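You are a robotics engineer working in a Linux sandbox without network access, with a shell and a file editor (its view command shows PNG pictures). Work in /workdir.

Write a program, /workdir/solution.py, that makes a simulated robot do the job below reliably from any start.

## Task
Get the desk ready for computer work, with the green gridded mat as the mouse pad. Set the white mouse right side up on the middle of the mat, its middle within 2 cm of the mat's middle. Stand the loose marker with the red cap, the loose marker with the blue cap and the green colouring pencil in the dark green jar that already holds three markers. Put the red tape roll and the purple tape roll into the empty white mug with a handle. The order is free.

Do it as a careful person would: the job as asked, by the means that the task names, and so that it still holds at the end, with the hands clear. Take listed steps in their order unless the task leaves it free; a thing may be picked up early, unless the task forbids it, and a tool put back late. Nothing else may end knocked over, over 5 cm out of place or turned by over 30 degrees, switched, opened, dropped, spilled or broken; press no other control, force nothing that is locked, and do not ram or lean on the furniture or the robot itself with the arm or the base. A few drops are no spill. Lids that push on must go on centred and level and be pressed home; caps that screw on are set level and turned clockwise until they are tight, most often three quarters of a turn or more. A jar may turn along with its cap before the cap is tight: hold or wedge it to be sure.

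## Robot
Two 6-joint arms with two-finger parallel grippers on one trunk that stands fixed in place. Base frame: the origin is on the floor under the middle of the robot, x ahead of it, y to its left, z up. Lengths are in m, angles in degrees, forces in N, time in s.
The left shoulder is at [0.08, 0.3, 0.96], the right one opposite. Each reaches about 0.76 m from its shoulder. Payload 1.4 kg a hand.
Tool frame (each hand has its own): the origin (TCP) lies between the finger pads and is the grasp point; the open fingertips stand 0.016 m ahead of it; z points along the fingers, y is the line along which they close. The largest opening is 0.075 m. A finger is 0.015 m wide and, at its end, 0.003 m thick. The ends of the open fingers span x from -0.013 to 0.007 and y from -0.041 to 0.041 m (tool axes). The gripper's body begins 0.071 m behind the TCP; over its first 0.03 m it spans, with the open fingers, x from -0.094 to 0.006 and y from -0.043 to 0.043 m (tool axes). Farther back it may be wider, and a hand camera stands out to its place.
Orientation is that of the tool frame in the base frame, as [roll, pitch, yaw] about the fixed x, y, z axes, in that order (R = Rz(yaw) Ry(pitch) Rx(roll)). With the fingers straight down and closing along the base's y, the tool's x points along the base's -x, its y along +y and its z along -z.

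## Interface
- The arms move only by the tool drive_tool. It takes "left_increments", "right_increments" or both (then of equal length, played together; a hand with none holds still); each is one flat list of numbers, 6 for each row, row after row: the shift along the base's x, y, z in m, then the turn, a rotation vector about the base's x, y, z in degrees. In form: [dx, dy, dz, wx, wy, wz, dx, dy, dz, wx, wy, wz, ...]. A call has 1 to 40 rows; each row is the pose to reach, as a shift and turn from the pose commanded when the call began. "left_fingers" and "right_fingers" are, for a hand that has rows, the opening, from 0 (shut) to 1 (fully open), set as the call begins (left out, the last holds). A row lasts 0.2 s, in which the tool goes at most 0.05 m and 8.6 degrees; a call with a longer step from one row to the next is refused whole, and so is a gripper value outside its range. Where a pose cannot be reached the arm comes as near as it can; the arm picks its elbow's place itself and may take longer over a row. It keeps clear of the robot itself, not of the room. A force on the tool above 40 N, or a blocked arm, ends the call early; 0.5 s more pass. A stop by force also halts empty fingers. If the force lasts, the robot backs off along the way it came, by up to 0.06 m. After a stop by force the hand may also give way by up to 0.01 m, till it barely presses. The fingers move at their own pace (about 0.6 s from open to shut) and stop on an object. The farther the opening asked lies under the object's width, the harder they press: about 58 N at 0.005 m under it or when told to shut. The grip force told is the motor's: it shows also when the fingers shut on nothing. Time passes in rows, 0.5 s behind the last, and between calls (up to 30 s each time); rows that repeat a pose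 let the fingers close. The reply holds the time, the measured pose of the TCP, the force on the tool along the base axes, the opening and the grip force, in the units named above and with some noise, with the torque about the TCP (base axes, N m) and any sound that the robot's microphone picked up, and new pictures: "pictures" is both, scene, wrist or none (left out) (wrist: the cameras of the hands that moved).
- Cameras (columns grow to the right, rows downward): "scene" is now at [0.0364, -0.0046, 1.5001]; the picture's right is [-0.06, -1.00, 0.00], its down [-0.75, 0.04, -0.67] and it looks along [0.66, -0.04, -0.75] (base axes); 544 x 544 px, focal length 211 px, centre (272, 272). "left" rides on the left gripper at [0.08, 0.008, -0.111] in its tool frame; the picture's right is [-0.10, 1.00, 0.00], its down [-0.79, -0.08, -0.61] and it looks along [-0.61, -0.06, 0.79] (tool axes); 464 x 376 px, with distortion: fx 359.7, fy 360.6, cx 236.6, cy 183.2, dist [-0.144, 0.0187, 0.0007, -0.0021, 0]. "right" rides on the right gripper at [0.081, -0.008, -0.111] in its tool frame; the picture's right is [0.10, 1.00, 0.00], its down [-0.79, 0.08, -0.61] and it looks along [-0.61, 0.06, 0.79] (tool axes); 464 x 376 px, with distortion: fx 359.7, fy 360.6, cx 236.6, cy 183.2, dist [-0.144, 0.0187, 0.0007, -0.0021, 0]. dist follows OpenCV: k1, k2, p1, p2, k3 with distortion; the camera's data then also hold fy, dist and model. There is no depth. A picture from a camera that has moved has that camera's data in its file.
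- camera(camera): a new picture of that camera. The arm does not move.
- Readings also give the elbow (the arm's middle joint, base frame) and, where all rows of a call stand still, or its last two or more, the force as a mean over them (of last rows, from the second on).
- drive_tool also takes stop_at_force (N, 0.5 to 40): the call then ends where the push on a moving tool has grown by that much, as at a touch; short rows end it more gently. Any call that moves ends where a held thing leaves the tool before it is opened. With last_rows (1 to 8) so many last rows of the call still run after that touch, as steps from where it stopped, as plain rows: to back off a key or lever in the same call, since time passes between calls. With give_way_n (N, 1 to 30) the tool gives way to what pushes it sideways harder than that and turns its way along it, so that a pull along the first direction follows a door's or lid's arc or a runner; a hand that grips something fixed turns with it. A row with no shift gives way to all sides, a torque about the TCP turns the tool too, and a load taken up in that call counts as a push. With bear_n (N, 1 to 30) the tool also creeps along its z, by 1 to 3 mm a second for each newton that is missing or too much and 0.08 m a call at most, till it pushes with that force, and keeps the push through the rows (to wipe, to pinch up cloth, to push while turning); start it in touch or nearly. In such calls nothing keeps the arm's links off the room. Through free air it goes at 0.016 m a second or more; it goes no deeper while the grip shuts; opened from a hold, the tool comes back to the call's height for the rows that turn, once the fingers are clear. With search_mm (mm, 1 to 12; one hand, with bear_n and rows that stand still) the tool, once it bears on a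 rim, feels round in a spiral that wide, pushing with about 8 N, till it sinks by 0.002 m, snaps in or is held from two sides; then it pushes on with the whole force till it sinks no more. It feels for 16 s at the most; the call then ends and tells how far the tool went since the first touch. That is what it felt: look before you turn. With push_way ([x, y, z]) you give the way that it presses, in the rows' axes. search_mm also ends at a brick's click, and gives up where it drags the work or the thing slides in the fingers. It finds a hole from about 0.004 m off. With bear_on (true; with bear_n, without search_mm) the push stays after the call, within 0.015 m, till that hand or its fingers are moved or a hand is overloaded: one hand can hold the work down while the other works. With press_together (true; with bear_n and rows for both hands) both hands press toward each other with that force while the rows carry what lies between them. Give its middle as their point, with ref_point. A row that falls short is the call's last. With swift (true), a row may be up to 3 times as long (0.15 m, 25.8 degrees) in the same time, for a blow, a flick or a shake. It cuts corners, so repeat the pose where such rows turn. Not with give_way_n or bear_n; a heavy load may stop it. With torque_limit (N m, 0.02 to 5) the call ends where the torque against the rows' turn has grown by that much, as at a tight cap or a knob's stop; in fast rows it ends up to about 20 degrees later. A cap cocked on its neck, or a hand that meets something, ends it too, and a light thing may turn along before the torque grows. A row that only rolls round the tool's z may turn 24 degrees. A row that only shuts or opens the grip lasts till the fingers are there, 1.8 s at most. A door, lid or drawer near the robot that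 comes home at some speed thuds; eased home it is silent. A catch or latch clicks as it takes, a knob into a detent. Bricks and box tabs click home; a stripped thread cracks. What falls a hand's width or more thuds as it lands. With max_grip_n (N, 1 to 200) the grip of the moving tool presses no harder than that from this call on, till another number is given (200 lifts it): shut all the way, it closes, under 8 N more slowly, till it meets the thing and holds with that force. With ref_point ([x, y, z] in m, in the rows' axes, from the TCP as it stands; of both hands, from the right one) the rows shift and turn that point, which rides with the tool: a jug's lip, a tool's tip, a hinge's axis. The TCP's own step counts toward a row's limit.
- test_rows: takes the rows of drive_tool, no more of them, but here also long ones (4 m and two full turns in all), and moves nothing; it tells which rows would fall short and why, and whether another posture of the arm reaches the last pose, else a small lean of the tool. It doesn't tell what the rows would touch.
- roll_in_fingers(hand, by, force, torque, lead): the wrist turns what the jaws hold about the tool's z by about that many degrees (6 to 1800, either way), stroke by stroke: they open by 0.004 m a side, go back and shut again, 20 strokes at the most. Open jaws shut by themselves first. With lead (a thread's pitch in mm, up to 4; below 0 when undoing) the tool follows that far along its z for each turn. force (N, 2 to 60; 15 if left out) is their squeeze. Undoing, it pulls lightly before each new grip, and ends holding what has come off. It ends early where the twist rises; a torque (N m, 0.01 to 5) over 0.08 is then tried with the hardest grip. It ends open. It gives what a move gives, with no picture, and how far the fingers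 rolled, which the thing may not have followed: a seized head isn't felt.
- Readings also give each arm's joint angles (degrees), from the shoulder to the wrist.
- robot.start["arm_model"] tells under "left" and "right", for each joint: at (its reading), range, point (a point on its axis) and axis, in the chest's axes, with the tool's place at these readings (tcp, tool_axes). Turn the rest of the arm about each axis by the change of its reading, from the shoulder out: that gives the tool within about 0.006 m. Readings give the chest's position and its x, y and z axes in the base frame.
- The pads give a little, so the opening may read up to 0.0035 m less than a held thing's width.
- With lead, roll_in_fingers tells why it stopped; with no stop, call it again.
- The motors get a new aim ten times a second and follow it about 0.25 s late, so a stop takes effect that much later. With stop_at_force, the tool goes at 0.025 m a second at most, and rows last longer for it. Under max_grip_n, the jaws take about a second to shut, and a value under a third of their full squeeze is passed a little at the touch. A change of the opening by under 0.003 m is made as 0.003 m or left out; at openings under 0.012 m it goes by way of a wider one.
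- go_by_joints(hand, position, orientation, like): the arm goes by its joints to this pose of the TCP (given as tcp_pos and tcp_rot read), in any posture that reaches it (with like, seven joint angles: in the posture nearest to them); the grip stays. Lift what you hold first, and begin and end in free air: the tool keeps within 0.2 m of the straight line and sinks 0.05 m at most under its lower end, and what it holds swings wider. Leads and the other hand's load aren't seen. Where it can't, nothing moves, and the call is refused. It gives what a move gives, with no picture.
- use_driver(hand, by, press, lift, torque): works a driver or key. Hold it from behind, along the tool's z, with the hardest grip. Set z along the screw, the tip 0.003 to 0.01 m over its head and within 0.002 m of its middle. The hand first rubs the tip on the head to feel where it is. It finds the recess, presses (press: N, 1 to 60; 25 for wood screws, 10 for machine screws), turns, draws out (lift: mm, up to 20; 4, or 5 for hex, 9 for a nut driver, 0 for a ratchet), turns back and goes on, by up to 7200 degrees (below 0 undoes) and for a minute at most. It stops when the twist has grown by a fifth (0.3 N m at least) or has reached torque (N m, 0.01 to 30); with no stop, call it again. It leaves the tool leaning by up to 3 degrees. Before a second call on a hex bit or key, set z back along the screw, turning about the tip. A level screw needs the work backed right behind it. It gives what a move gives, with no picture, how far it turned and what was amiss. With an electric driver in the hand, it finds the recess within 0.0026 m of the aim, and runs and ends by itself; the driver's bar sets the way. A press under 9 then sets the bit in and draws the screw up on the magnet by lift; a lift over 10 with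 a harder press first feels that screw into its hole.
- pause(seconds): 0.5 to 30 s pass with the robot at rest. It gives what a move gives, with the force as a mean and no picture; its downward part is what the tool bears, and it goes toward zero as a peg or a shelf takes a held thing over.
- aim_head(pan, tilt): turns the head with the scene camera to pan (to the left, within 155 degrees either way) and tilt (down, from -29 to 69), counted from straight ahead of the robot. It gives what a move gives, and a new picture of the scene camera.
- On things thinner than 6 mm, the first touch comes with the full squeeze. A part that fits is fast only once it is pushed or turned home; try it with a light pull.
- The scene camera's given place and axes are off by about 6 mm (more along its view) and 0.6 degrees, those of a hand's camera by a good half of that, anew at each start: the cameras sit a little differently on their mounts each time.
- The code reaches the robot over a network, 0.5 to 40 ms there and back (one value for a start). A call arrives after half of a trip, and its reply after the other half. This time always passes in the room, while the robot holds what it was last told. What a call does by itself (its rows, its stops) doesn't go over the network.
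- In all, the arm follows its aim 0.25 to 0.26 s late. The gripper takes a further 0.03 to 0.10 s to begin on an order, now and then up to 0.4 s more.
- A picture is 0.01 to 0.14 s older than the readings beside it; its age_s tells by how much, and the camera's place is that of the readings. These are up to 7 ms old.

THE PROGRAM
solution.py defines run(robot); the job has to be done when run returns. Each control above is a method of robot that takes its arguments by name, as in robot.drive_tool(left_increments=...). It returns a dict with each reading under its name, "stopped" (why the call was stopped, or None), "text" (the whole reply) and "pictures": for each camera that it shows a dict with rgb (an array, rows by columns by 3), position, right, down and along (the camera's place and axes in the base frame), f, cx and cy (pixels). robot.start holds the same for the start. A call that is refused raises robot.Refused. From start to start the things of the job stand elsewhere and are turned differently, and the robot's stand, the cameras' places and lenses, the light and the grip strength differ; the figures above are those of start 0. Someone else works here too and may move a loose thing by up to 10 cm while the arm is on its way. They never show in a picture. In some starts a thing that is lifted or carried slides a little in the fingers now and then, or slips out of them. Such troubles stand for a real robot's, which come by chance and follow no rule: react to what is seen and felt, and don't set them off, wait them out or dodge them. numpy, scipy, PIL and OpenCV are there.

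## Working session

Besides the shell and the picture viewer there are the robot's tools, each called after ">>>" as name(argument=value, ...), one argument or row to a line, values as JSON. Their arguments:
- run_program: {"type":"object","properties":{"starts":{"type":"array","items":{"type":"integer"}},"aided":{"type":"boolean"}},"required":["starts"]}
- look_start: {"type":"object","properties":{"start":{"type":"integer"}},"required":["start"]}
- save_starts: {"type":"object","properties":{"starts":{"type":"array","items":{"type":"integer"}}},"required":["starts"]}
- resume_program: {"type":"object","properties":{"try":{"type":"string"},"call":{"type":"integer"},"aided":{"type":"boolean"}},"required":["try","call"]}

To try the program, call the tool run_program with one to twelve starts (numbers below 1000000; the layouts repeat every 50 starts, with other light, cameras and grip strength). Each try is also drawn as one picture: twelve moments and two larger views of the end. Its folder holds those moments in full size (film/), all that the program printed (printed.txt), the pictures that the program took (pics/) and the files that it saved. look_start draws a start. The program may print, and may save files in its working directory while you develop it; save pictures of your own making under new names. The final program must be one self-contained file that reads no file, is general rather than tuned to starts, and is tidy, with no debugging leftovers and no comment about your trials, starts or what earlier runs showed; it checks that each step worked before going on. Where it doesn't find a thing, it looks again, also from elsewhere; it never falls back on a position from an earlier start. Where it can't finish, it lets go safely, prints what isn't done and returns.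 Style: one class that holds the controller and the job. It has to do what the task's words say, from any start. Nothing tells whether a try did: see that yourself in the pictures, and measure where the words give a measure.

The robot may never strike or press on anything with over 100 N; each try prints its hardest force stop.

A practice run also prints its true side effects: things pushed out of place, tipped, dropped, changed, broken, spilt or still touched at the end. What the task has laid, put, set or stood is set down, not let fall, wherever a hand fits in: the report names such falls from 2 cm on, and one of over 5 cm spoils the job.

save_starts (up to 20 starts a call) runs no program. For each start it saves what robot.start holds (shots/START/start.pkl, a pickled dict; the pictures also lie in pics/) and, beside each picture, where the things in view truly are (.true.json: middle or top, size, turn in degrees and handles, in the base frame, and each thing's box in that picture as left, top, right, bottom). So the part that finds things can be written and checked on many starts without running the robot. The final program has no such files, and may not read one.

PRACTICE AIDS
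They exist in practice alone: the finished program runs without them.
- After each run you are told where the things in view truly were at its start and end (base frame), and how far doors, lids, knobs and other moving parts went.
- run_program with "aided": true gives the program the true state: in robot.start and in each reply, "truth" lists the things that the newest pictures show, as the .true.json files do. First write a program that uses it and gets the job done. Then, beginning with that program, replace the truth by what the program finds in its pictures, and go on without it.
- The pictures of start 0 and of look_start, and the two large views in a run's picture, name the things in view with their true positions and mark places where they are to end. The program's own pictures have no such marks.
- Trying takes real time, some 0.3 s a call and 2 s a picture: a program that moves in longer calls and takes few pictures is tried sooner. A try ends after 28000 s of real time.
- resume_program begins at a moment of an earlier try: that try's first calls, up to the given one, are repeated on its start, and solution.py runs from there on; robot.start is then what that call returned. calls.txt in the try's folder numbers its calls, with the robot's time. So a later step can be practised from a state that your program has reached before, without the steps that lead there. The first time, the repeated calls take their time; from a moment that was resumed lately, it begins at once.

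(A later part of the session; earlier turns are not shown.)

>>> run_program(
  starts=[209,259,309,152,157,161,167,174],
  aided=true,
)

```text
start 209: the program ran to its end; ended at 787 s after 337 calls; force stops 0; side effects: marker on the floor; marker was dropped, not set down; picture: runs/018_start209/film.png
truly, at the start (base frame, m): wireless mouse middle [0.174, 0.528, 0.766], turned -40.0 degrees; craft mat middle [0.276, 0.332, 0.751], turned 135.0 degrees; paint marker middle [0.264, 0.17, 0.756], turned 129.0 degrees; marker jar middle [0.32, 0.513, 0.8], turned 54.0 degrees; paint marker middle [0.394, 0.145, 0.756], turned 137.0 degrees; colouring pencil middle [0.424, 0.167, 0.753], turned 129.0 degrees; washi tape roll middle [0.297, 0.226, 0.759], turned 135.0 degrees; blank mug middle [0.454, 0.268, 0.797], turned 135.0 degrees; washi tape roll middle [0.264, 0.637, 0.757], turned 75.0 degrees; keyboard delete key middle [0.07, 0.544, 0.763], slid to -0.0 (shut 0.0, open 0.002); paint marker middle [0.304, 0.514, 0.824], turned 54.0 degrees; keyboard enter key middle [0.033, 0.514, 0.763], slid to -0.0 (shut 0.0, open 0.002); keyboard zero key middle [0.028, 0.586, 0.763], slid to -0.0 (shut 0.0, open 0.002); keyboard p key middle [0.017, 0.564, 0.763], slid to -0.0 (shut 0.0, open 0.002); paint marker middle [0.33, 0.526, 0.824], turned 54.0 degrees; paint marker middle [0.327, 0.498, 0.824], turned 54.0 degrees
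truly, at the end (base frame, m): wireless mouse middle [0.272, 0.33, 0.768], turned -33.0 degrees; craft mat middle [0.276, 0.332, 0.751], turned 135.0 degrees; marker jar middle [0.32, 0.513, 0.8], turned 54.0 degrees; paint marker middle [0.326, 0.507, 0.824], turned 150.0 degrees; colouring pencil middle [0.313, 0.494, 0.833], turned -179.0 degrees; washi tape roll middle [0.46, 0.258, 0.763], turned -7.0 degrees; blank mug middle [0.454, 0.267, 0.797], turned 135.0 degrees; washi tape roll middle [0.471, 0.256, 0.778], turned -45.0 degrees; sticky note block middle [-0.021, 0.891, 0.98], turned 57.0 degrees; wireless keyboard middle [-0.062, 0.61, 0.755], turned -45.0 degrees; keyboard seven key middle [-0.028, 0.642, 0.763], slid to -0.0 (shut 0.0, open 0.002); word block sign middle [-0.308, 1.057, 0.815], turned 37.0 degrees; paint marker middle [-0.086, 0.955, 0.824], turned 45.0 degrees; paint marker middle [-0.106, 0.974, 0.824], turned 45.0 degrees; keyboard eight key middle [-0.01, 0.623, 0.763], slid to -0.0 (shut 0.0, open 0.002); mint desk organiser middle [-0.021, 0.891, 0.859], turned 45.0 degrees
truly, parts that move: keyboard delete key slides from 0 (shut) to 2 (open) mm: -0 at the start, -0 to -0 on the way, -0 at the end; keyboard enter key slides from 0 (shut) to 2 (open) mm: -0 at the start, -0 to -0 on the way, -0 at the end; keyboard zero key slides from 0 (shut) to 2 (open) mm: -0 at the start, -0 to -0 on the way, -0 at the end; keyboard p key slides from 0 (shut) to 2 (open) mm: -0 at the start, -0 to -0 on the way, -0 at the end; printer ink door turns from 0 (shut) to 70 (open) degrees: 0 at the start, 0 to 0 on the way, 0 at the end; printer copy key slides from 0 (shut) to 2 (open) mm: -0 at the start, -0 to -0 on the way, -0 at the end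; keyboard z key slides from 0 (shut) to 2 (open) mm: -0 at the start, -0 to -0 on the way, -0 at the end; keyboard a key slides from 0 (shut) to 2 (open) mm: -0 at the start, -0 to -0 on the way, -0 at the end
Trouble: stopped in row 3 (left hand): the held thing left the tool; the commanded pose is now the measured one.
Trouble: the marker with the red cap is nowhere to be seen.
Trouble: the marker with the red cap is nowhere to be seen.
Trouble: the marker with the red cap is nowhere to be seen.
Trouble: the marker with the red cap is nowhere to be seen.
Trouble: the marker with the red cap is nowhere to be seen.
Not done: marker with the red cap.

start 259: the program ran to its end; ended at 703 s after 318 calls; force stops 0; side effects: none; picture: runs/018_start259/film.png
truly, at the start (base frame, m): wireless mouse middle [0.174, 0.528, 0.766], turned -40.0 degrees; craft mat middle [0.276, 0.332, 0.751], turned 135.0 degrees; paint marker middle [0.264, 0.17, 0.756], turned 129.0 degrees; marker jar middle [0.32, 0.513, 0.8], turned 54.0 degrees; paint marker middle [0.394, 0.145, 0.756], turned 137.0 degrees; colouring pencil middle [0.424, 0.167, 0.753], turned 129.0 degrees; washi tape roll middle [0.297, 0.226, 0.759], turned 135.0 degrees; blank mug middle [0.454, 0.268, 0.797], turned 135.0 degrees; washi tape roll middle [0.264, 0.637, 0.757], turned 75.0 degrees; paint marker middle [0.304, 0.514, 0.824], turned 54.0 degrees; keyboard enter key middle [0.033, 0.514, 0.763], slid to -0.0 (shut 0.0, open 0.002); keyboard zero key middle [0.028, 0.586, 0.763], slid to -0.0 (shut 0.0, open 0.002); keyboard p key middle [0.017, 0.564, 0.763], slid to -0.0 (shut 0.0, open 0.002); paint marker middle [0.33, 0.526, 0.824], turned 54.0 degrees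; paint marker middle [0.327, 0.498, 0.824], turned 54.0 degrees; keyboard nine key middle [0.009, 0.605, 0.763], slid to -0.0 (shut 0.0, open 0.002)
truly, at the end (base frame, m): wireless mouse middle [0.271, 0.329, 0.768], turned -42.0 degrees; craft mat middle [0.276, 0.332, 0.751], turned 135.0 degrees; marker jar middle [0.32, 0.513, 0.8], turned 54.0 degrees; paint marker middle [0.297, 0.516, 0.824], turned 136.0 degrees; colouring pencil middle [0.313, 0.491, 0.833], turned 64.0 degrees; blank mug middle [0.454, 0.266, 0.797], turned 134.0 degrees; washi tape roll middle [0.474, 0.255, 0.778], turned -48.0 degrees; keyboard space key middle [-0.117, 0.598, 0.763], slid to -0.0 (shut 0.0, open 0.002); sticky note block middle [-0.021, 0.891, 0.98], turned 57.0 degrees; wireless keyboard middle [-0.062, 0.61, 0.755], turned -45.0 degrees; word block sign middle [-0.308, 1.057, 0.815], turned 37.0 degrees; paint marker middle [-0.086, 0.955, 0.824], turned 45.0 degrees; paint marker middle [-0.106, 0.974, 0.824], turned 45.0 degrees; mint desk organiser middle [-0.021, 0.891, 0.859], turned 45.0 degrees
truly, parts that move: keyboard enter key slides from 0 (shut) to 2 (open) mm: -0 at the start, -0 to -0 on the way, -0 at the end; keyboard zero key slides from 0 (shut) to 2 (open) mm: -0 at the start, -0 to -0 on the way, -0 at the end; keyboard p key slides from 0 (shut) to 2 (open) mm: -0 at the start, -0 to -0 on the way, -0 at the end; keyboard nine key slides from 0 (shut) to 2 (open) mm: -0 at the start, -0 to -0 on the way, -0 at the end; printer ink door turns from 0 (shut) to 70 (open) degrees: 0 at the start, 0 to 0 on the way, 0 at the end; printer copy key slides from 0 (shut) to 2 (open) mm: -0 at the start, -0 to -0 on the way, -0 at the end; printer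 test page key slides from 0 (shut) to 2 (open) mm: -0 at the start, -0 to -0 on the way, -0 at the end; keyboard z key slides from 0 (shut) to 2 (open) mm: -0 at the start, -0 to -0 on the way, -0 at the end
The desk is ready.

start 309: the program ran to its end; ended at 792 s after 355 calls; force stops 0; side effects: none; picture: runs/018_start309/film.png
truly, at the start (base frame, m): wireless mouse middle [0.174, 0.528, 0.766], turned -40.0 degrees; craft mat middle [0.276, 0.332, 0.751], turned 135.0 degrees; paint marker middle [0.264, 0.17, 0.756], turned 129.0 degrees; marker jar middle [0.32, 0.513, 0.8], turned 54.0 degrees; paint marker middle [0.394, 0.145, 0.756], turned 137.0 degrees; colouring pencil middle [0.424, 0.167, 0.753], turned 129.0 degrees; washi tape roll middle [0.297, 0.226, 0.759], turned 135.0 degrees; blank mug middle [0.454, 0.268, 0.797], turned 135.0 degrees; washi tape roll middle [0.264, 0.637, 0.757], turned 75.0 degrees; keyboard delete key middle [0.07, 0.544, 0.763], slid to -0.0 (shut 0.0, open 0.002); paint marker middle [0.304, 0.514, 0.824], turned 54.0 degrees; keyboard enter key middle [0.033, 0.514, 0.763], slid to -0.0 (shut 0.0, open 0.002); keyboard zero key middle [0.028, 0.586, 0.763], slid to -0.0 (shut 0.0, open 0.002); keyboard p key middle [0.017, 0.564, 0.763], slid to -0.0 (shut 0.0, open 0.002); paint marker middle [0.33, 0.526, 0.824], turned 54.0 degrees; paint marker middle [0.327, 0.498, 0.824], turned 54.0 degrees
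truly, at the end (base frame, m): wireless mouse middle [0.269, 0.329, 0.768], turned -35.0 degrees; craft mat middle [0.276, 0.332, 0.751], turned 135.0 degrees; paint marker middle [0.319, 0.532, 0.823], turned 98.0 degrees; marker jar middle [0.32, 0.513, 0.8], turned 54.0 degrees; paint marker middle [0.309, 0.524, 0.821], turned -64.0 degrees; colouring pencil middle [0.331, 0.488, 0.833], turned 168.0 degrees; blank mug middle [0.454, 0.267, 0.797], turned 134.0 degrees; washi tape roll middle [0.477, 0.246, 0.777], turned -52.0 degrees; keyboard space key middle [-0.117, 0.598, 0.763], slid to -0.0 (shut 0.0, open 0.002); sticky note block middle [-0.021, 0.891, 0.98], turned 57.0 degrees; wireless keyboard middle [-0.062, 0.61, 0.755], turned -45.0 degrees; word block sign middle [-0.308, 1.057, 0.815], turned 37.0 degrees; paint marker middle [-0.086, 0.955, 0.824], turned 45.0 degrees; paint marker middle [-0.106, 0.974, 0.824], turned 45.0 degrees; keyboard eight key middle [-0.01, 0.623, 0.763], slid to -0.0 (shut 0.0, open 0.002); mint desk organiser middle [-0.021, 0.891, 0.859], turned 45.0 degrees
truly, parts that move: keyboard delete key slides from 0 (shut) to 2 (open) mm: -0 at the start, -0 to -0 on the way, -0 at the end; keyboard enter key slides from 0 (shut) to 2 (open) mm: -0 at the start, -0 to -0 on the way, -0 at the end; keyboard zero key slides from 0 (shut) to 2 (open) mm: -0 at the start, -0 to -0 on the way, -0 at the end; keyboard p key slides from 0 (shut) to 2 (open) mm: -0 at the start, -0 to -0 on the way, -0 at the end; printer ink door turns from 0 (shut) to 70 (open) degrees: 0 at the start, 0 to 0 on the way, 0 at the end; printer copy key slides from 0 (shut) to 2 (open) mm: -0 at the start, -0 to -0 on the way, -0 at the end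; keyboard z key slides from 0 (shut) to 2 (open) mm: -0 at the start, -0 to -0 on the way, -0 at the end; keyboard a key slides from 0 (shut) to 2 (open) mm: -0 at the start, -0 to -0 on the way, -0 at the end
Trouble: stopped in row 6 (left hand): the held thing left the tool; the commanded pose is now the measured one.
Trouble: there is no room for the marker with the red cap on the mat.
The desk is ready.

start 152: the program ran to its end; ended at 451 s after 258 calls; force stops 0; side effects: none; picture: runs/018_start152/film.png
truly, at the start (base frame, m): wireless mouse middle [0.416, 0.21, 0.766], turned -85.0 degrees; craft mat middle [0.48, 0.04, 0.751], turned 90.0 degrees; paint marker middle [0.367, -0.175, 0.756], turned 83.0 degrees; marker jar middle [0.693, 0.079, 0.8], turned 87.0 degrees; paint marker middle [0.442, -0.186, 0.756], turned 84.0 degrees; colouring pencil middle [0.48, -0.179, 0.753], turned 90.0 degrees; washi tape roll middle [0.42, -0.05, 0.759], turned 90.0 degrees; blank mug middle [0.56, -0.131, 0.797], turned 90.0 degrees; washi tape roll middle [0.588, 0.22, 0.757], turned -12.0 degrees; printer copy key middle [0.345, -0.355, 0.868], slid to -0.0 (shut 0.0, open 0.002); printer test page key middle [0.385, -0.355, 0.868], slid to -0.0 (shut 0.0, open 0.002); printer ink door middle [0.32, -0.36, 0.795], turned to 0.0 degrees (shut 0.0, open 70.0); keyboard enter key middle [0.437, 0.34, 0.763], slid to -0.0 (shut 0.0, open 0.002); keyboard delete key middle [0.484, 0.335, 0.763], slid to -0.0 (shut 0.0, open 0.002); keyboard p key middle [0.46, 0.386, 0.763], slid to -0.0 (shut 0.0, open 0.002); keyboard l key middle [0.437, 0.405, 0.763], slid to -0.0 (shut 0.0, open 0.002)
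truly, at the end (base frame, m): wireless mouse middle [0.482, 0.04, 0.768], turned -89.0 degrees; craft mat middle [0.48, 0.04, 0.751], turned 90.0 degrees; paint marker middle [0.71, 0.09, 0.823], turned 50.0 degrees; marker jar middle [0.693, 0.079, 0.8], turned 87.0 degrees; paint marker middle [0.706, 0.076, 0.823], turned 15.0 degrees; colouring pencil middle [0.676, 0.068, 0.833], turned -162.0 degrees; blank mug middle [0.56, -0.132, 0.797], turned 91.0 degrees; washi tape roll middle [0.559, -0.146, 0.778], turned -79.0 degrees; printer copy key middle [0.345, -0.355, 0.868], slid to -0.0 (shut 0.0, open 0.002); printer test page key middle [0.385, -0.355, 0.868], slid to -0.0 (shut 0.0, open 0.002); printer lid middle [0.431, -0.558, 0.875], turned to -0.0 degrees (shut 0.0, open 85.0); printer ink door middle [0.32, -0.36, 0.795], turned to 0.0 degrees (shut 0.0, open 70.0); printer middle [0.472, -0.525, 0.835], turned -90.0 degrees; keyboard space key middle [0.39, 0.505, 0.763], slid to -0.0 (shut 0.0, open 0.002); keyboard v key middle [0.413, 0.529, 0.763], slid to -0.0 (shut 0.0, open 0.002); keyboard b key middle [0.413, 0.503, 0.763], slid to -0.0 (shut 0.0, open 0.002)
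truly, parts that move: printer copy key slides from 0 (shut) to 2 (open) mm: -0 at the start, -0 to -0 on the way, -0 at the end; printer test page key slides from 0 (shut) to 2 (open) mm: -0 at the start, -0 to -0 on the way, -0 at the end; printer ink door turns from 0 (shut) to 70 (open) degrees: 0 at the start, 0 to 0 on the way, 0 at the end; keyboard enter key slides from 0 (shut) to 2 (open) mm: -0 at the start, -0 to -0 on the way, -0 at the end; keyboard delete key slides from 0 (shut) to 2 (open) mm: -0 at the start, -0 to -0 on the way, -0 at the end; keyboard p key slides from 0 (shut) to 2 (open) mm: -0 at the start, -0 to -0 on the way, -0 at the end; keyboard l key slides from 0 (shut) to 2 (open) mm: -0 at the start, -0 to -0 on the way, -0 at the end; printer lid turns from 0 (shut) to 85 (open) degrees: -0 at the start, -0 to -0 on the way, -0 at the end
The desk is ready.

start 157: the program ran to its end; ended at 408 s after 227 calls; force stops 0; side effects: none; picture: runs/018_start157/film.png
truly, at the start (base frame, m): wireless mouse middle [0.435, 0.17, 0.766], turned -85.0 degrees; craft mat middle [0.43, -0.01, 0.751], turned 90.0 degrees; paint marker middle [0.342, -0.236, 0.756], turned -83.0 degrees; marker jar middle [0.585, 0.055, 0.8], turned -111.0 degrees; paint marker middle [0.403, -0.248, 0.756], turned -70.0 degrees; colouring pencil middle [0.301, -0.25, 0.753], turned 92.0 degrees; washi tape roll middle [0.37, -0.1, 0.759], turned 90.0 degrees; blank mug middle [0.51, -0.181, 0.797], turned 90.0 degrees; washi tape roll middle [0.567, 0.165, 0.757], turned -36.0 degrees; keyboard enter key middle [0.387, 0.29, 0.763], slid to -0.0 (shut 0.0, open 0.002); printer test page key middle [0.335, -0.405, 0.868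], slid to -0.0 (shut 0.0, open 0.002); keyboard p key middle [0.41, 0.336, 0.763], slid to -0.0 (shut 0.0, open 0.002); keyboard delete key middle [0.434, 0.285, 0.763], slid to -0.0 (shut 0.0, open 0.002); keyboard l key middle [0.387, 0.355, 0.763], slid to -0.0 (shut 0.0, open 0.002); keyboard zero key middle [0.434, 0.344, 0.763], slid to -0.0 (shut 0.0, open 0.002); keyboard o key middle [0.41, 0.363, 0.763], slid to -0.0 (shut 0.0, open 0.002)
truly, at the end (base frame, m): wireless mouse middle [0.428, -0.009, 0.768], turned -88.0 degrees; craft mat middle [0.43, -0.01, 0.751], turned 90.0 degrees; paint marker middle [0.598, 0.071, 0.824], turned -135.0 degrees; marker jar middle [0.585, 0.055, 0.8], turned -111.0 degrees; paint marker middle [0.592, 0.056, 0.824], turned -146.0 degrees; colouring pencil middle [0.586, 0.051, 0.832], turned 34.0 degrees; blank mug middle [0.511, -0.184, 0.797], turned 93.0 degrees; printer copy key middle [0.295, -0.405, 0.868], slid to -0.0 (shut 0.0, open 0.002); printer test page key middle [0.335, -0.405, 0.868], slid to -0.0 (shut 0.0, open 0.002); printer lid middle [0.381, -0.608, 0.875], turned to -0.0 degrees (shut 0.0, open 85.0); printer ink door middle [0.27, -0.41, 0.795], turned to 0.0 degrees (shut 0.0, open 70.0); printer middle [0.422, -0.575, 0.835], turned -90.0 degrees; keyboard space key middle [0.34, 0.455, 0.763], slid to -0.0 (shut 0.0, open 0.002); keyboard v key middle [0.363, 0.479, 0.763], slid to -0.0 (shut 0.0, open 0.002); keyboard b key middle [0.363, 0.453, 0.763], slid to -0.0 (shut 0.0, open 0.002); keyboard c key middle [0.363, 0.506, 0.763], slid to -0.0 (shut 0.0, open 0.002)
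truly, parts that move: keyboard enter key slides from 0 (shut) to 2 (open) mm: -0 at the start, -0 to -0 on the way, -0 at the end; printer test page key slides from 0 (shut) to 2 (open) mm: -0 at the start, -0 to -0 on the way, -0 at the end; keyboard p key slides from 0 (shut) to 2 (open) mm: -0 at the start, -0 to -0 on the way, -0 at the end; keyboard delete key slides from 0 (shut) to 2 (open) mm: -0 at the start, -0 to -0 on the way, -0 at the end; keyboard l key slides from 0 (shut) to 2 (open) mm: -0 at the start, -0 to -0 on the way, -0 at the end; keyboard zero key slides from 0 (shut) to 2 (open) mm: -0 at the start, -0 to -0 on the way, -0 at the end; keyboard o key slides from 0 (shut) to 2 (open) mm: -0 at the start, -0 to -0 on the way, -0 at the end; printer copy key slides from 0 (shut) to 2 (open) mm: -0 at the start, -0 to -0 on the way, -0 at the end
The desk is ready.

start 161: the program ran to its end; ended at 545 s after 304 calls; force stops 0; side effects: none; picture: runs/018_start161/film.png
truly, at the start (base frame, m): wireless mouse middle [0.451, 0.21, 0.766], turned -85.0 degrees; craft mat middle [0.53, 0.04, 0.751], turned 90.0 degrees; paint marker middle [0.44, -0.195, 0.756], turned -78.0 degrees; marker jar middle [0.7, 0.058, 0.8], turned 158.0 degrees; paint marker middle [0.48, -0.18, 0.756], turned 90.0 degrees; colouring pencil middle [0.53, -0.179, 0.753], turned 90.0 degrees; washi tape roll middle [0.47, -0.05, 0.759], turned 90.0 degrees; blank mug middle [0.61, -0.131, 0.797], turned 90.0 degrees; washi tape roll middle [0.66, 0.245, 0.757], turned -47.0 degrees; printer copy key middle [0.395, -0.355, 0.868], slid to -0.0 (shut 0.0, open 0.002); printer ink door middle [0.37, -0.36, 0.795], turned to 0.0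 degrees (shut 0.0, open 70.0); keyboard enter key middle [0.487, 0.34, 0.763], slid to -0.0 (shut 0.0, open 0.002); keyboard l key middle [0.487, 0.405, 0.763], slid to -0.0 (shut 0.0, open 0.002); keyboard delete key middle [0.534, 0.335, 0.763], slid to -0.0 (shut 0.0, open 0.002); keyboard k key middle [0.487, 0.431, 0.763], slid to -0.0 (shut 0.0, open 0.002); keyboard o key middle [0.51, 0.413, 0.763], slid to -0.0 (shut 0.0, open 0.002)
truly, at the end (base frame, m): wireless mouse middle [0.534, 0.039, 0.768], turned -91.0 degrees; craft mat middle [0.53, 0.04, 0.751], turned 90.0 degrees; paint marker middle [0.705, 0.076, 0.823], turned -93.0 degrees; marker jar middle [0.7, 0.058, 0.8], turned 158.0 degrees; paint marker middle [0.701, 0.058, 0.824], turned 29.0 degrees; colouring pencil middle [0.682, 0.05, 0.833], turned 35.0 degrees; blank mug middle [0.61, -0.132, 0.797], turned 91.0 degrees; printer copy key middle [0.395, -0.355, 0.868], slid to -0.0 (shut 0.0, open 0.002); printer test page key middle [0.435, -0.355, 0.868], slid to -0.0 (shut 0.0, open 0.002); printer lid middle [0.481, -0.558, 0.875], turned to -0.0 degrees (shut 0.0, open 85.0); printer ink door middle [0.37, -0.36, 0.795], turned to 0.0 degrees (shut 0.0, open 70.0); keyboard space key middle [0.44, 0.505, 0.763], slid to -0.0 (shut 0.0, open 0.002); printer middle [0.522, -0.525, 0.835], turned -90.0 degrees; keyboard v key middle [0.463, 0.529, 0.763], slid to -0.0 (shut 0.0, open 0.002); keyboard b key middle [0.463, 0.503, 0.763], slid to -0.0 (shut 0.0, open 0.002); keyboard c key middle [0.463, 0.556, 0.763], slid to -0.0 (shut 0.0, open 0.002)
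truly, parts that move: printer copy key slides from 0 (shut) to 2 (open) mm: -0 at the start, -0 to -0 on the way, -0 at the end; printer ink door turns from 0 (shut) to 70 (open) degrees: 0 at the start, 0 to 0 on the way, 0 at the end; keyboard enter key slides from 0 (shut) to 2 (open) mm: -0 at the start, -0 to -0 on the way, -0 at the end; keyboard l key slides from 0 (shut) to 2 (open) mm: -0 at the start, -0 to -0 on the way, -0 at the end; keyboard delete key slides from 0 (shut) to 2 (open) mm: -0 at the start, -0 to -0 on the way, -0 at the end; keyboard k key slides from 0 (shut) to 2 (open) mm: -0 at the start, -0 to -0 on the way, -0 at the end; keyboard o key slides from 0 (shut) to 2 (open) mm: -0 at the start, -0 to -0 on the way, -0 at the end; printer lid turns from 0 (shut) to 85 (open) degrees: -0 at the start, -0 to -0 on the way, -0 at the end
Trouble: stopped in row 3 (right hand): the held thing left the tool; the commanded pose is now the measured one.
Trouble: row 1 steps farther than a row can; nothing moved.
The desk is ready.

start 167: the program ran to its end; ended at 447 s after 251 calls; force stops 0; side effects: none; picture: runs/018_start167/film.png
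truly, at the start (base frame, m): wireless mouse middle [0.407, 0.164, 0.766], turned -85.0 degrees; craft mat middle [0.48, -0.01, 0.751], turned 90.0 degrees; paint marker middle [0.367, -0.251, 0.756], turned -98.0 degrees; marker jar middle [0.627, 0.027, 0.8], turned 170.0 degrees; paint marker middle [0.427, -0.25, 0.756], turned -74.0 degrees; colouring pencil middle [0.48, -0.229, 0.753], turned 90.0 degrees; washi tape roll middle [0.42, -0.1, 0.759], turned 90.0 degrees; blank mug middle [0.56, -0.181, 0.797], turned 90.0 degrees; washi tape roll middle [0.633, 0.217, 0.757], turned -85.0 degrees; printer test page key middle [0.385, -0.405, 0.868], slid to -0.0 (shut 0.0, open 0.002); printer copy key middle [0.345, -0.405, 0.868], slid to -0.0 (shut 0.0, open 0.002); keyboard enter key middle [0.437, 0.29, 0.763], slid to -0.0 (shut 0.0, open 0.002); keyboard l key middle [0.437, 0.355, 0.763], slid to -0.0 (shut 0.0, open 0.002); keyboard p key middle [0.46, 0.336, 0.763], slid to -0.0 (shut 0.0, open 0.002); keyboard o key middle [0.46, 0.363, 0.763], slid to -0.0 (shut 0.0, open 0.002); keyboard k key middle [0.437, 0.381, 0.763], slid to -0.0 (shut 0.0, open 0.002)
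truly, at the end (base frame, m): wireless mouse middle [0.478, -0.013, 0.768], turned -88.0 degrees; craft mat middle [0.48, -0.01, 0.751], turned 90.0 degrees; marker jar middle [0.627, 0.027, 0.8], turned 170.0 degrees; paint marker middle [0.635, 0.03, 0.823], turned -151.0 degrees; colouring pencil middle [0.614, 0.019, 0.833], turned 30.0 degrees; blank mug middle [0.56, -0.183, 0.797], turned 91.0 degrees; printer copy key middle [0.345, -0.405, 0.868], slid to -0.0 (shut 0.0, open 0.002); printer test page key middle [0.385, -0.405, 0.868], slid to -0.0 (shut 0.0, open 0.002); printer ink door middle [0.32, -0.41, 0.795], turned to 0.0 degrees (shut 0.0, open 70.0); printer lid middle [0.431, -0.608, 0.875], turned to -0.0 degrees (shut 0.0, open 85.0); keyboard space key middle [0.39, 0.455, 0.763], slid to -0.0 (shut 0.0, open 0.002); keyboard v key middle [0.413, 0.479, 0.763], slid to -0.0 (shut 0.0, open 0.002); printer middle [0.472, -0.575, 0.835], turned -90.0 degrees; keyboard b key middle [0.413, 0.453, 0.763], slid to -0.0 (shut 0.0, open 0.002); keyboard c key middle [0.413, 0.506, 0.763], slid to -0.0 (shut 0.0, open 0.002); keyboard n key middle [0.413, 0.426, 0.763], slid to -0.0 (shut 0.0, open 0.002)
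truly, parts that move: printer test page key slides from 0 (shut) to 2 (open) mm: -0 at the start, -0 to -0 on the way, -0 at the end; printer copy key slides from 0 (shut) to 2 (open) mm: -0 at the start, -0 to -0 on the way, -0 at the end; keyboard enter key slides from 0 (shut) to 2 (open) mm: -0 at the start, -0 to -0 on the way, -0 at the end; keyboard l key slides from 0 (shut) to 2 (open) mm: -0 at the start, -0 to -0 on the way, -0 at the end; keyboard p key slides from 0 (shut) to 2 (open) mm: -0 at the start, -0 to -0 on the way, -0 at the end; keyboard o key slides from 0 (shut) to 2 (open) mm: -0 at the start, -0 to -0 on the way, -0 at the end; keyboard k key slides from 0 (shut) to 2 (open) mm: -0 at the start, -0 to -0 on the way, -0 at the end; printer ink door turns from 0 (shut) to 70 (open) degrees: 0 at the start, 0 to 0 on the way, 0 at the end
The desk is ready.

start 174: the program ran to its end; ended at 421 s after 231 calls; force stops 0; side effects: none; picture: runs/018_start174/film.png
truly, at the start (base frame, m): wireless mouse middle [0.322, 0.214, 0.766], turned -85.0 degrees; craft mat middle [0.43, 0.04, 0.751], turned 90.0 degrees; paint marker middle [0.298, -0.143, 0.756], turned -84.0 degrees; marker jar middle [0.628, 0.148, 0.8], turned -171.0 degrees; paint marker middle [0.38, -0.18, 0.756], turned 90.0 degrees; colouring pencil middle [0.43, -0.179, 0.753], turned 90.0 degrees; washi tape roll middle [0.37, -0.05, 0.759], turned 90.0 degrees; blank mug middle [0.51, -0.131, 0.797], turned 90.0 degrees; washi tape roll middle [0.431, 0.226, 0.757], turned 114.0 degrees; printer test page key middle [0.336, -0.355, 0.868], slid to -0.0 (shut 0.0, open 0.002); printer copy key middle [0.296, -0.355, 0.868], slid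 to -0.0 (shut 0.0, open 0.002); keyboard enter key middle [0.387, 0.34, 0.763], slid to -0.0 (shut 0.0, open 0.002); keyboard delete key middle [0.434, 0.335, 0.763], slid to -0.0 (shut 0.0, open 0.002); keyboard p key middle [0.411, 0.387, 0.763], slid to -0.0 (shut 0.0, open 0.002); keyboard zero key middle [0.434, 0.395, 0.763], slid to -0.0 (shut 0.0, open 0.002); keyboard l key middle [0.387, 0.405, 0.763], slid to -0.0 (shut 0.0, open 0.002)
truly, at the end (base frame, m): wireless mouse middle [0.428, 0.041, 0.768], turned -91.0 degrees; craft mat middle [0.43, 0.04, 0.751], turned 90.0 degrees; marker jar middle [0.628, 0.148, 0.8], turned -171.0 degrees; paint marker middle [0.636, 0.15, 0.823], turned 35.0 degrees; colouring pencil middle [0.614, 0.138, 0.833], turned -143.0 degrees; blank mug middle [0.512, -0.132, 0.797], turned 89.0 degrees; washi tape roll middle [0.508, -0.142, 0.778], turned 13.0 degrees; printer copy key middle [0.296, -0.355, 0.868], slid to -0.0 (shut 0.0, open 0.002); printer test page key middle [0.336, -0.355, 0.868], slid to -0.0 (shut 0.0, open 0.002); printer lid middle [0.382, -0.558, 0.875], turned to -0.0 degrees (shut 0.0, open 85.0); printer ink door middle [0.271, -0.36, 0.795], turned to 0.0 degrees (shut 0.0, open 70.0); printer middle [0.422, -0.525, 0.835], turned -90.0 degrees; keyboard space key middle [0.34, 0.505, 0.763], slid to -0.0 (shut 0.0, open 0.002); keyboard v key middle [0.364, 0.53, 0.763], slid to -0.0 (shut 0.0, open 0.002); keyboard c key middle [0.363, 0.556, 0.763], slid to -0.0 (shut 0.0, open 0.002); keyboard b key middle [0.364, 0.503, 0.763], slid to -0.0 (shut 0.0, open 0.002)
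truly, parts that move: printer test page key slides from 0 (shut) to 2 (open) mm: -0 at the start, -0 to -0 on the way, -0 at the end; printer copy key slides from 0 (shut) to 2 (open) mm: -0 at the start, -0 to -0 on the way, -0 at the end; keyboard enter key slides from 0 (shut) to 2 (open) mm: -0 at the start, -0 to -0 on the way, -0 at the end; keyboard delete key slides from 0 (shut) to 2 (open) mm: -0 at the start, -0 to -0 on the way, -0 at the end; keyboard p key slides from 0 (shut) to 2 (open) mm: -0 at the start, -0 to -0 on the way, -0 at the end; keyboard zero key slides from 0 (shut) to 2 (open) mm: -0 at the start, -0 to -0 on the way, -0 at the end; keyboard l key slides from 0 (shut) to 2 (open) mm: -0 at the start, -0 to -0 on the way, -0 at the end; printer ink door turns from 0 (shut) to 70 (open) degrees: 0 at the start, 0 to 0 on the way, 0 at the end
The desk is ready.
```

```bash
cd /workdir && cat h5.py; for r in 018_start209 018_start309 018_start161; do echo == $r; grep -n -B14 -A8 "TROUBLE" runs/$r/dbg.txt | cut -c1-210 | head -60; done
```

```text
from rp import *
run,a,b=sys.argv[1],int(sys.argv[2]),int(sys.argv[3]); L,V,S=load(run)
i0=max(i for i in V if i<=a); j,v,_=jobat(run,i0); hand=sys.argv[4]; arm=j.arms[hand=='right']
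np.set_printoptions(precision=1,suppress=True,linewidth=200)
for i in range(a,b+1):
    n,k,o=L[i]
    if hand+'_tcp_pos' not in o: continue
    p,R=true_pose(arm,read_joints(o,hand))
    T=[(np.array(t['centre'])*1000).round(1).tolist() for t in o.get('truth',[]) if t['name'] in sys.argv[5:] and length(np.array(t['centre'])-p)<.12]
    print(i,n,len(k.get(hand+'_increments',[]))//6,k.get(hand+'_fingers'),'tcp',p*1000,'F',o[hand+'_wrist_force'],'M',o[hand+'_moment'],'w',o[hand+'_grip_width'],o[hand+'_grip_force'],T)
== 018_start209
38-[97]   grip 0.000 -> 0.0061 [274 636 781] [-2.1, -2.0, 6.8]
39-[99]    path None 0.025 5.4s
40-[99]    path 3 0.01 4.1s
41-[102]    near le tape roll 0.81 shift [  4 -11  -1] 2.8deg err [ 1 -2  0]
42-[102]    near white mug 0.66 shift [0 0 0] 0.0deg err [-1 -1  0]
43-[103]   lined up cost 0.6 [459 250 817] [ 0.01 -0.45 -0.89] hold [ 7 19 22] err [-1 -1 -1]
44-[111]   lower left [-1  1  1] [-4.6, -0.9, -0.1]
45-[112]   grip 0.019 -> 0.0191 [459 250 817] [-4.1, -1.8, -0.2]
46-[114]    within purple tape roll 2.53
47-[114] survey t= 266.9
48-[117]  plan marker with the red cap left cost 0.8 relay None 0s z [-0.11  0.13 -0.98]
49-[120]    near  the red cap 0.82 shift [ 4 -5  0] 0.1deg err [ 1 -3  0]
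50-[124]   grip 0.000 -> 0.0126 [301 122 771] [0.6, 0.4, 4.8]
51-[126]   reply: stopped in row 3 (left hand): the held thing left the tool; the commanded pose is now the measured one ['stopped in row 3 (left hand): the held thing left the tool; the commanded pose is now t
52:[126] TROUBLE stopped in row 3 (left hand): the held thing left the tool; the commanded pose is now the measured one ['put_away', 'pick', 'slide', 'travel', 'drive']
53-[127]   reply: None ['heard: thud']
54-[127]   grip 0.025 -> 0.025 [304 118 828] [0.6, -0.4, -0.1]
55-[127] survey t= 303.7
56-[129]    desk  the red cap 0.11 [409 538] 131 err [-15 371   3]
57-[130]    desk  the red cap 0.13 [431 309] -48 err [  7 142   3]
58-[131]    desk  the red cap 0.10 [494 301] -37 err [ 70 134   3]
59-[133]    desk  the red cap 0.04 [303 461] -10 err [-121  294    3]
60-[135]    desk  the red cap 0.06 [333 449] -22 err [  6 -49 -68]
61-[137]    desk  the red cap 0.11 [137 581] 62 err [-167   67  -68]
62-[139]    desk  the red cap 0.13 [273 489] -1 err [-31 -25 -68]
63-[141]    desk  the red cap 0.13 [550 154] 45 err [126 -13   3]
64-[143]    desk  the red cap 0.12 [558 157] 42 err [134 -10   3]
65:[143] TROUBLE the marker with the red cap is nowhere to be seen ['put_away', 'seek']
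66-[143] survey t= 346.1
67-[146]    desk  the red cap 0.10 [466 317] -58 err [ 42 150   3]
68-[147]    desk  the red cap 0.12 [441 296] -51 err [ 17 129   3]
69-[148]    desk  the red cap 0.11 [455 283] -48 err [ 31 116   3]
70-[150]    desk  the red cap 0.11 [158 681] -130 err [-266  514    3]
71-[152]    desk  the red cap 0.07 [334 435] -31 err [  7 -63 -68]
72-[154]    desk  the red cap 0.10 [135 584] 62 err [-169   70  -68]
73-[156]    desk  the red cap 0.13 [273 487] -2 err [-31 -27 -68]
74-[158]    desk  the red cap 0.12 [553 157] 44 err [129 -10   3]
75-[160]    desk  the red cap 0.09 [651 204] -150 err [227  37   3]
76:[160] TROUBLE the marker with the red cap is nowhere to be seen ['put_away', 'seek']
77-[160] survey t= 389.5
78-[163]    desk  the red cap 0.14 [194 133] -41 err [-200  -12    0]
79-[163]  plan marker with the blue cap left cost 6.4 relay left 1s z [ 0.06 -0.06 -1.  ]
80-[166]    near the blue cap 0.98 shift [-1  2  0] 0.6deg err [-2  1  0]
81-[170]   grip 0.000 -> 0.0123 [391 147 770] [0.9, -2.1, 3.6]
82-[177]   lower left [0 0 1] [-0.4, -2.3, 4.3]
83-[178]   grip 0.025 -> 0.0251 [285 232 772] [-0.2, -1.1, 4.1]
84-[180] survey t= 436.0
--
117-[270]   grip 0.000 -> 0.0559 [171 528 777] [0.5, -1.7, 5.9]
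118-[280]   lower left [0 1 1] [-3.1, -0.5, 1.2]
119-[281]   grip 0.075 -> 0.0747 [271 331 779] [-1.1, 0.0, 3.0]
120-[284]    near white mouse 1.14 shift [-2  0  0] 0.5deg err [0 2 0]
121-[284] survey t= 646.3
122-[286]    desk  the red cap 0.13 [427 313] -49 err [ 114 -181  -77]
123-[287]    desk  the red cap 0.13 [430 310] -49 err [ 117 -184  -77]
124-[288]    desk  the red cap 0.10 [460 331] -55 err [ 134 -176  -68]
125-[290]    desk  the red cap 0.04 [302 460] -11 err [-11 -34 -77]
126-[292]    desk  the red cap 0.04 [350 388] 18 err [  37 -106  -77]
127-[294]    desk  the red cap 0.10 [135 577] 63 err [-169   63  -68]
128-[296]    desk  the red cap 0.13 [272 487] -3 err [-32 -27 -68]
== 018_start309
35-[88]    near le tape roll 0.63 shift [ 4 -5  0] 0.0deg err [3 7 0]
36-[93]   grip 0.000 -> 0.0062 [276 635 783] [-1.9, -3.3, 8.6]
37-[95]    path None 0.025 4.7s
38-[99]    near le tape roll 0.87 shift [  4 -11   1] 0.9deg err [ 2 -3  1]
39-[99]    near white mug 0.76 shift [ 0 -3  0] 0.0deg err [ 0 -4  0]
40-[101]   lined up cost 0.5 [460 246 817] [ 0.   -0.45 -0.89] hold [ 7 19 22] err [ 1  0 -1]
41-[109]   lower left [0 0 0] [-0.1, -0.5, 1.8]
42-[110]   grip 0.019 -> 0.0191 [461 248 816] [-1.0, 0.2, 2.5]
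43-[112]    within purple tape roll 3.35
44-[112] survey t= 273.3
45-[115]  plan marker with the red cap left cost 0.8 relay None 0s z [-0.11  0.14 -0.98]
46-[118]    near  the red cap 0.87 shift [ 4 -6  0] 0.7deg err [ 1 -6  0]
47-[122]   grip 0.000 -> 0.0123 [300 119 771] [0.0, 0.9, 3.6]
48-[125]   reply: stopped in row 6 (left hand): the held thing left the tool; the commanded pose is now the measured one ['stopped in row 6 (left hand): the held thing left the tool; the commanded pose is now t
49:[125] TROUBLE stopped in row 6 (left hand): the held thing left the tool; the commanded pose is now the measured one ['put_away', 'put_in', 'line_up', 'move', 'travel', 'drive']
50-[126]   grip 0.025 -> 0.0251 [367 193 866] [1.5, -0.9, -0.4]
51-[126] survey t= 312.9
52-[126]    path 3 0.025 3.1s
53-[128]    desk  the red cap 1.39 [386 177] 143 err [ 0  0 -5]
54-[128]  plan marker with the red cap left cost 22.8 relay left 1s z [-0.21  0.16 -0.97]
55-[131]    near  the red cap 1.18 shift [ 0 -4  0] 1.0deg err [-1 -4 -5]
56-[135]   grip 0.000 -> 0.0108 [340 204 777] [-0.8, -0.3, 7.0]
57:[137] TROUBLE there is no room for the marker with the red cap on the mat ['put_away', 'lay']
58-[146]   lower left [0 1 3] [-4.4, -0.3, 4.5]
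59-[147]   grip 0.025 -> 0.0251 [298 318 777] [-2.1, 0.4, 2.1]
60-[149] survey t= 361.8
61-[151]  plan marker with the red cap left cost 19.8 relay left 1s z [ 0.15  0.08 -0.98]
62-[154]    near  the red cap 1.34 shift [ 0 -1  0] 0.4deg err [-2 -3  0]
63-[160]   grip 0.000 -> 0.0121 [322 329 772] [-1.7, -0.6, 8.2]
64-[171]   lower left [0 1 2] [1.9, 0.4, 5.0]
65-[172]   grip 0.025 -> 0.0249 [298 334 773] [0.3, -0.6, 6.5]
== 018_start161
54-[168]  plan marker with the blue cap right cost 0.0 relay None 0s z [-0.   -0.09 -1.  ]
55-[170]    near the blue cap 1.29 shift [-2  4  0] 0.3deg err [-4  3  0]
56-[175]   grip 0.000 -> 0.0122 [ 477 -118  768] [2.1, 1.8, 2.3]
57-[182]    near the blue cap 0.77 shift [-1 -1 -3] 1.1deg err [-4 -2  3]
58-[182]    near rk green jar 0.86 shift [-3  2  0] 0.0deg err [-3 -3  0]
59-[185]   lined up cost 0.0 [670  40 883] [ 0.87  0.49 -0.07] hold [60  0 16] err [-1  0  0]
60-[195]   lower left [-1  2  5] [-4.7, -3.2, 2.0]
61-[196]   grip 0.019 -> 0.0194 [670  40 888] [-0.3, 0.0, 0.1]
62-[198]    within marker with the blue cap 3.11
63-[198] survey t= 371.7
64-[201]  plan green pencil right cost 1.1 relay None 0s z [ 0.05  0.   -1.  ]
65-[203]    near green pencil 0.94 shift [-3 -4  0] 2.4deg err [-6  4  0]
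66-[210]   grip 0.000 -> 0.0061 [ 524 -108  768] [1.6, 1.1, 2.7]
67-[212]   reply: stopped in row 3 (right hand): the held thing left the tool; the commanded pose is now the measured one ['stopped in row 3 (right hand): the held thing left the tool; the commanded pose is now
68:[212] TROUBLE stopped in row 3 (right hand): the held thing left the tool; the commanded pose is now the measured one ['put_away', 'pick', 'slide', 'travel', 'drive']
69-[213]   grip 0.020 -> 0.0201 [ 524 -108  824] [-3.9, -1.7, -0.6]
70-[213] survey t= 402.5
71-[215]    desk green pencil 1.26 [ 527 -160] 88 err [-2  9  0]
72-[215]  plan green pencil right cost 1.3 relay None 0s z [ 0.06  0.09 -0.99]
73-[217]    near green pencil 0.93 shift [-3 -4  0] 0.3deg err [-5  5  0]
74-[224]   grip 0.000 -> 0.0057 [ 526 -100  768] [0.2, -0.4, 3.7]
75-[231]    near green pencil 1.09 shift [-2 -1 -2] 0.4deg err [-5 -4  6]
76-[231]    near rk green jar 0.80 shift [-3  1  0] 0.0deg err [-5 -1  0]
77-[234]   lined up cost 0.0 [664  39 897] [0.87 0.49 0.09] hold [67  0  7] err [ 0  0 -1]
78-[244]   lower left [0 1 7] [-4.4, -2.7, 3.4]
79-[245]   grip 0.014 -> 0.0137 [664  41 906] [1.4, 0.8, -0.2]
80-[247]    within green pencil 2.16
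81-[247] survey t= 457.8
82-[250]    desk rk green jar 0.91 [703  59] 0 err [3 1 0]
83-[250]    near rk green jar 0.90 shift [6 2 0] 0.0deg err [1 0 0]
84-[250]  plan white mouse left cost 0.1 relay None 0s z [ 0.34  0.04 -0.94]
85-[252]    near white mouse 1.04 shift [1 1 0] 3.0deg err [0 2 0]
86-[259]   grip 0.000 -> 0.057 [448 212 769] [-0.4, -0.4, 6.0]
87:[267] TROUBLE row 1 steps farther than a row can; nothing moved ['put_away', 'lay', 'settle', 'drive', 'call', 'f', 'call', '_answer']
88-[274]   lower left [2 0 2] [-3.6, 1.5, 0.8]
89-[275]   grip 0.075 -> 0.0749 [467 121 771] [-0.3, -1.0, 0.5]
90-[277] survey t= 504.7
91-[279]    desk rk green jar 0.91 [703  59] 0 err [3 1 0]
92-[279]    near rk green jar 0.91 shift [6 2 0] 0.0deg err [1 1 0]
93-[279]  plan white mouse left cost 0.1 relay None 0s z [ 0.29 -0.18 -0.94]
94-[281]    near white mouse 1.26 shift [-3  0  0] 3.8deg err [-4  1  0]
95-[286]   grip 0.000 -> 0.057 [462 124 771] [-5.6, 2.7, 4.9]
```

```bash
cd /workdir && cat src/c_space.py; grep -h "left the tool" runs/0[01]*/dbg.txt | grep TROUBLE | sed 's/.*measured one//' | sort | uniq -c
```

```text
# ---------------------------------------------------------------- free space

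def post(place, radius, height):
    """An upright cylinder on the desk."""
    return block(place, 0.0, (0.0, 0.0), height, radius)


def block(place, yaw, half, height, radius=0.0):
    """An upright box on the desk, its corners rounded by radius."""
    return Record(place=at_height(place, 0.0), axes=about("z", yaw), half=np.array(half), radius=radius,
                  top=DESK + height)


# The robot's own mounting plate, shoulders and neck.
OWN_BODY = [block((0.038, 0.0), 0.0, (0.118, 0.41), 0.148, 0.006), post((0.06, 0.3), 0.05, 0.25),
            post((0.06, -0.3), 0.05, 0.25), post((0.0, 0.0), 0.04, 0.8)]


def distance_to(solid, points):
    if hasattr(solid, "spheres"):
        return np.min([length(points - ball[:3]) - ball[3] for ball in solid.spheres], 0)
    beyond = np.abs((points - solid.place) @ solid.axes[:, :2]) - solid.half
    aside = length(np.maximum(beyond, 0)) + np.minimum(beyond.max(-1), 0) - solid.radius
    above = points[..., 2] - solid.top
    return np.hypot(np.maximum(aside, 0), np.maximum(above, 0)) + np.minimum(np.maximum(aside, above), 0)


def finger_points(opening, levels):
    """Points on the four long edges of both fingers, in the tool frame."""
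    flare, thickness = (np.interp(-levels, -FINGER_PROFILE[:, 0], FINGER_PROFILE[:, k]) for k in (1, 2))
    return np.concatenate([np.c_[x + 0 * levels, side * (opening / 2 + y * thickness), levels]
                           for x, y in ((FINGER_BACK, 0), (FINGER_BACK, 1), (flare, 0), (flare, 0.8))
                           for side in (1, -1)])


def arm_spheres(arm, q, opening, load):
    """Centres and radii of spheres that cover forearm and hand, and after those the fingers and a load."""
    wide = max(0.026, opening / 2 + 0.012)
    balls = [[x, y, -0.069, 0.021] for x in (-0.079, -0.044, -0.007) for y in (-wide, wide)]
    balls += [[-0.044, 0, z, 0.036] for z in (-0.09, -0.13, -0.17)]
    balls += [[0.087, arm.eye[1], -0.12, 0.018], [0.055, arm.eye[1], -0.12, 0.011], [0.025, 0, -0.12, 0.012]]
    fingers = finger_points(opening, FINGER_PROFILE[[0, 2, 4, 6], 0])
    balls = np.r_[balls, np.c_[fingers, np.tile([0.0, 0.002, 0.003, 0.004], 8)], load]
    place, axes = true_pose(arm, q)
    centres = place[..., None, :] + balls[:, :3] @ np.swapaxes(axes, -1, -2)
    wrist = place + axes @ arm.wrist
    out, lift, lean = level(arm.sign * q[..., 0]), q[..., 1:2], np.pi - q[..., 1:4].sum(-1, keepdims=True)
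    knuckle = wrist - arm.links[3] * (out * np.sin(lean) - UP * np.cos(lean))
    motor = wrist + 0.06 * (out * np.cos(lean) + UP * np.sin(lean))
    elbow = arm.base + out * (arm.links[0] + arm.links[1] * np.sin(lift)) + UP * arm.links[1] * np.cos(lift)
    links = np.stack([motor] + [knuckle + share * (elbow - knuckle) for share in (0, 0.33, 0.67, 1)], -2)
    return np.concatenate([links, centres], -2), np.r_[0.045, 0.052, 0.045, 0.045, 0.06, balls[:, 3]]


def clearance(arm, q, solids, opening, load, touching=False):
    """Least gap from the arm and its load to the solids and the desk, which fingers and load may be touching."""
    reachable = joint_room(arm, q) > 0
    centres, radii = arm_spheres(arm, q[reachable], opening, load)
    gaps = centres[..., 2] - DESK
    gaps[..., BODY_SPHERES:] += touching
    for solid in solids:
        gaps = np.minimum(gaps, distance_to(solid, centres))
    result = np.full(reachable.shape, -1.0)
    result[reachable] = (gaps - radii).min(-1)
    return result


def stroke_costs(arm, places, axes, solids, opening, load):
    """Joints along strokes (tool places, one orientation each) and how cramped each stroke is."""
    q = joints_for(arm, places, np.broadcast_to(axes[:, None], places.shape + (3,)))
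    room = joint_room(arm, q).min(1)
    gap = np.full(len(q), -1.0)
    gap[room > 0.025] = clearance(arm, q[room > 0.025], solids, opening, load, True).min(1)
    cost = 3 * ramp(room, 0.2, 0.025) ** 2 + 6 * ramp(gap, 0.018, 0.0) ** 2 + 2000 * np.maximum(-gap, 0)
    return q, np.where(gap > -0.004, cost, np.inf)


def straight(arm, start, start_axes, goal, goal_axes, step):
    """Joint waypoints along a straight line of the tool."""
    swing = turn_vector(goal_axes @ start_axes.T)
    count = int(np.ceil(max(length(goal - start), 0.25 * length(swing), 1e-6) / step))
    share = np.arange(1, count + 1)[:, None] / count
    return joints_for(arm, start + share * (goal - start), turn(share * swing) @ start_axes)


def find_path(arm, start, goal, solids, margin):
    """Short joint waypoints to the goal that keep a margin, or None."""
    inside = np.clip(start, arm.limits[:, 0] + 1e-3, arm.limits[:, 1] - 1e-3)
    inside[2] = max(inside[2], arm.crook + np.radians(10.1))
    ends = np.array([inside, goal])
    end_places, end_gaps = true_pose(arm, ends)[0], clearance(arm, ends, solids, arm.opening, arm.load)

    def free(routes):
        q = np.concatenate([np.linspace(routes[:, k], routes[:, k + 1], 14, axis=1)
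                            for k in range(routes.shape[1] - 1)], 1)
        away = length(true_pose(arm, q)[0][:, :, None] - end_places)
        needed = np.minimum((end_gaps - 0.003 + 7 * margin * away).min(-1), margin)
        return (clearance(arm, q, solids, arm.opening, arm.load) >= needed).all(1)

    if free(np.linspace(*ends, 3)[None])[0]:
        return [goal]
    random = np.random.default_rng(0)
    for spread in (0.05, 0.1, 0.2, 0.3, 0.45, 0.6):
        shares = np.sort(random.uniform(-0.1, 1.1, (150, 2, 1)), 1)
        vias = inside + shares * (goal - inside) + spread * random.normal(size=(150, 2, 6))
        vias[..., 1] -= spread * random.uniform(0, 1, (150, 1))
        routes = np.concatenate([np.broadcast_to(inside, (150, 1, 6)), vias, np.broadcast_to(goal, (150, 1, 6))], 1)
        routes = routes[(joint_room(arm, vias) > 0.03).all(1)]
        routes = routes[free(routes)] if len(routes) else routes
        if len(routes):
            return list(routes[np.argmin(length(np.diff(routes, axis=1) * [2, 3, 2, 1, 1, 0.5]).sum(1)), 1:])
    return None


     11  ['put_away', 'pick', 'slide', 'travel', 'drive']
      5  ['put_away', 'put_in', 'line_up', 'move', 'travel', 'drive']
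```

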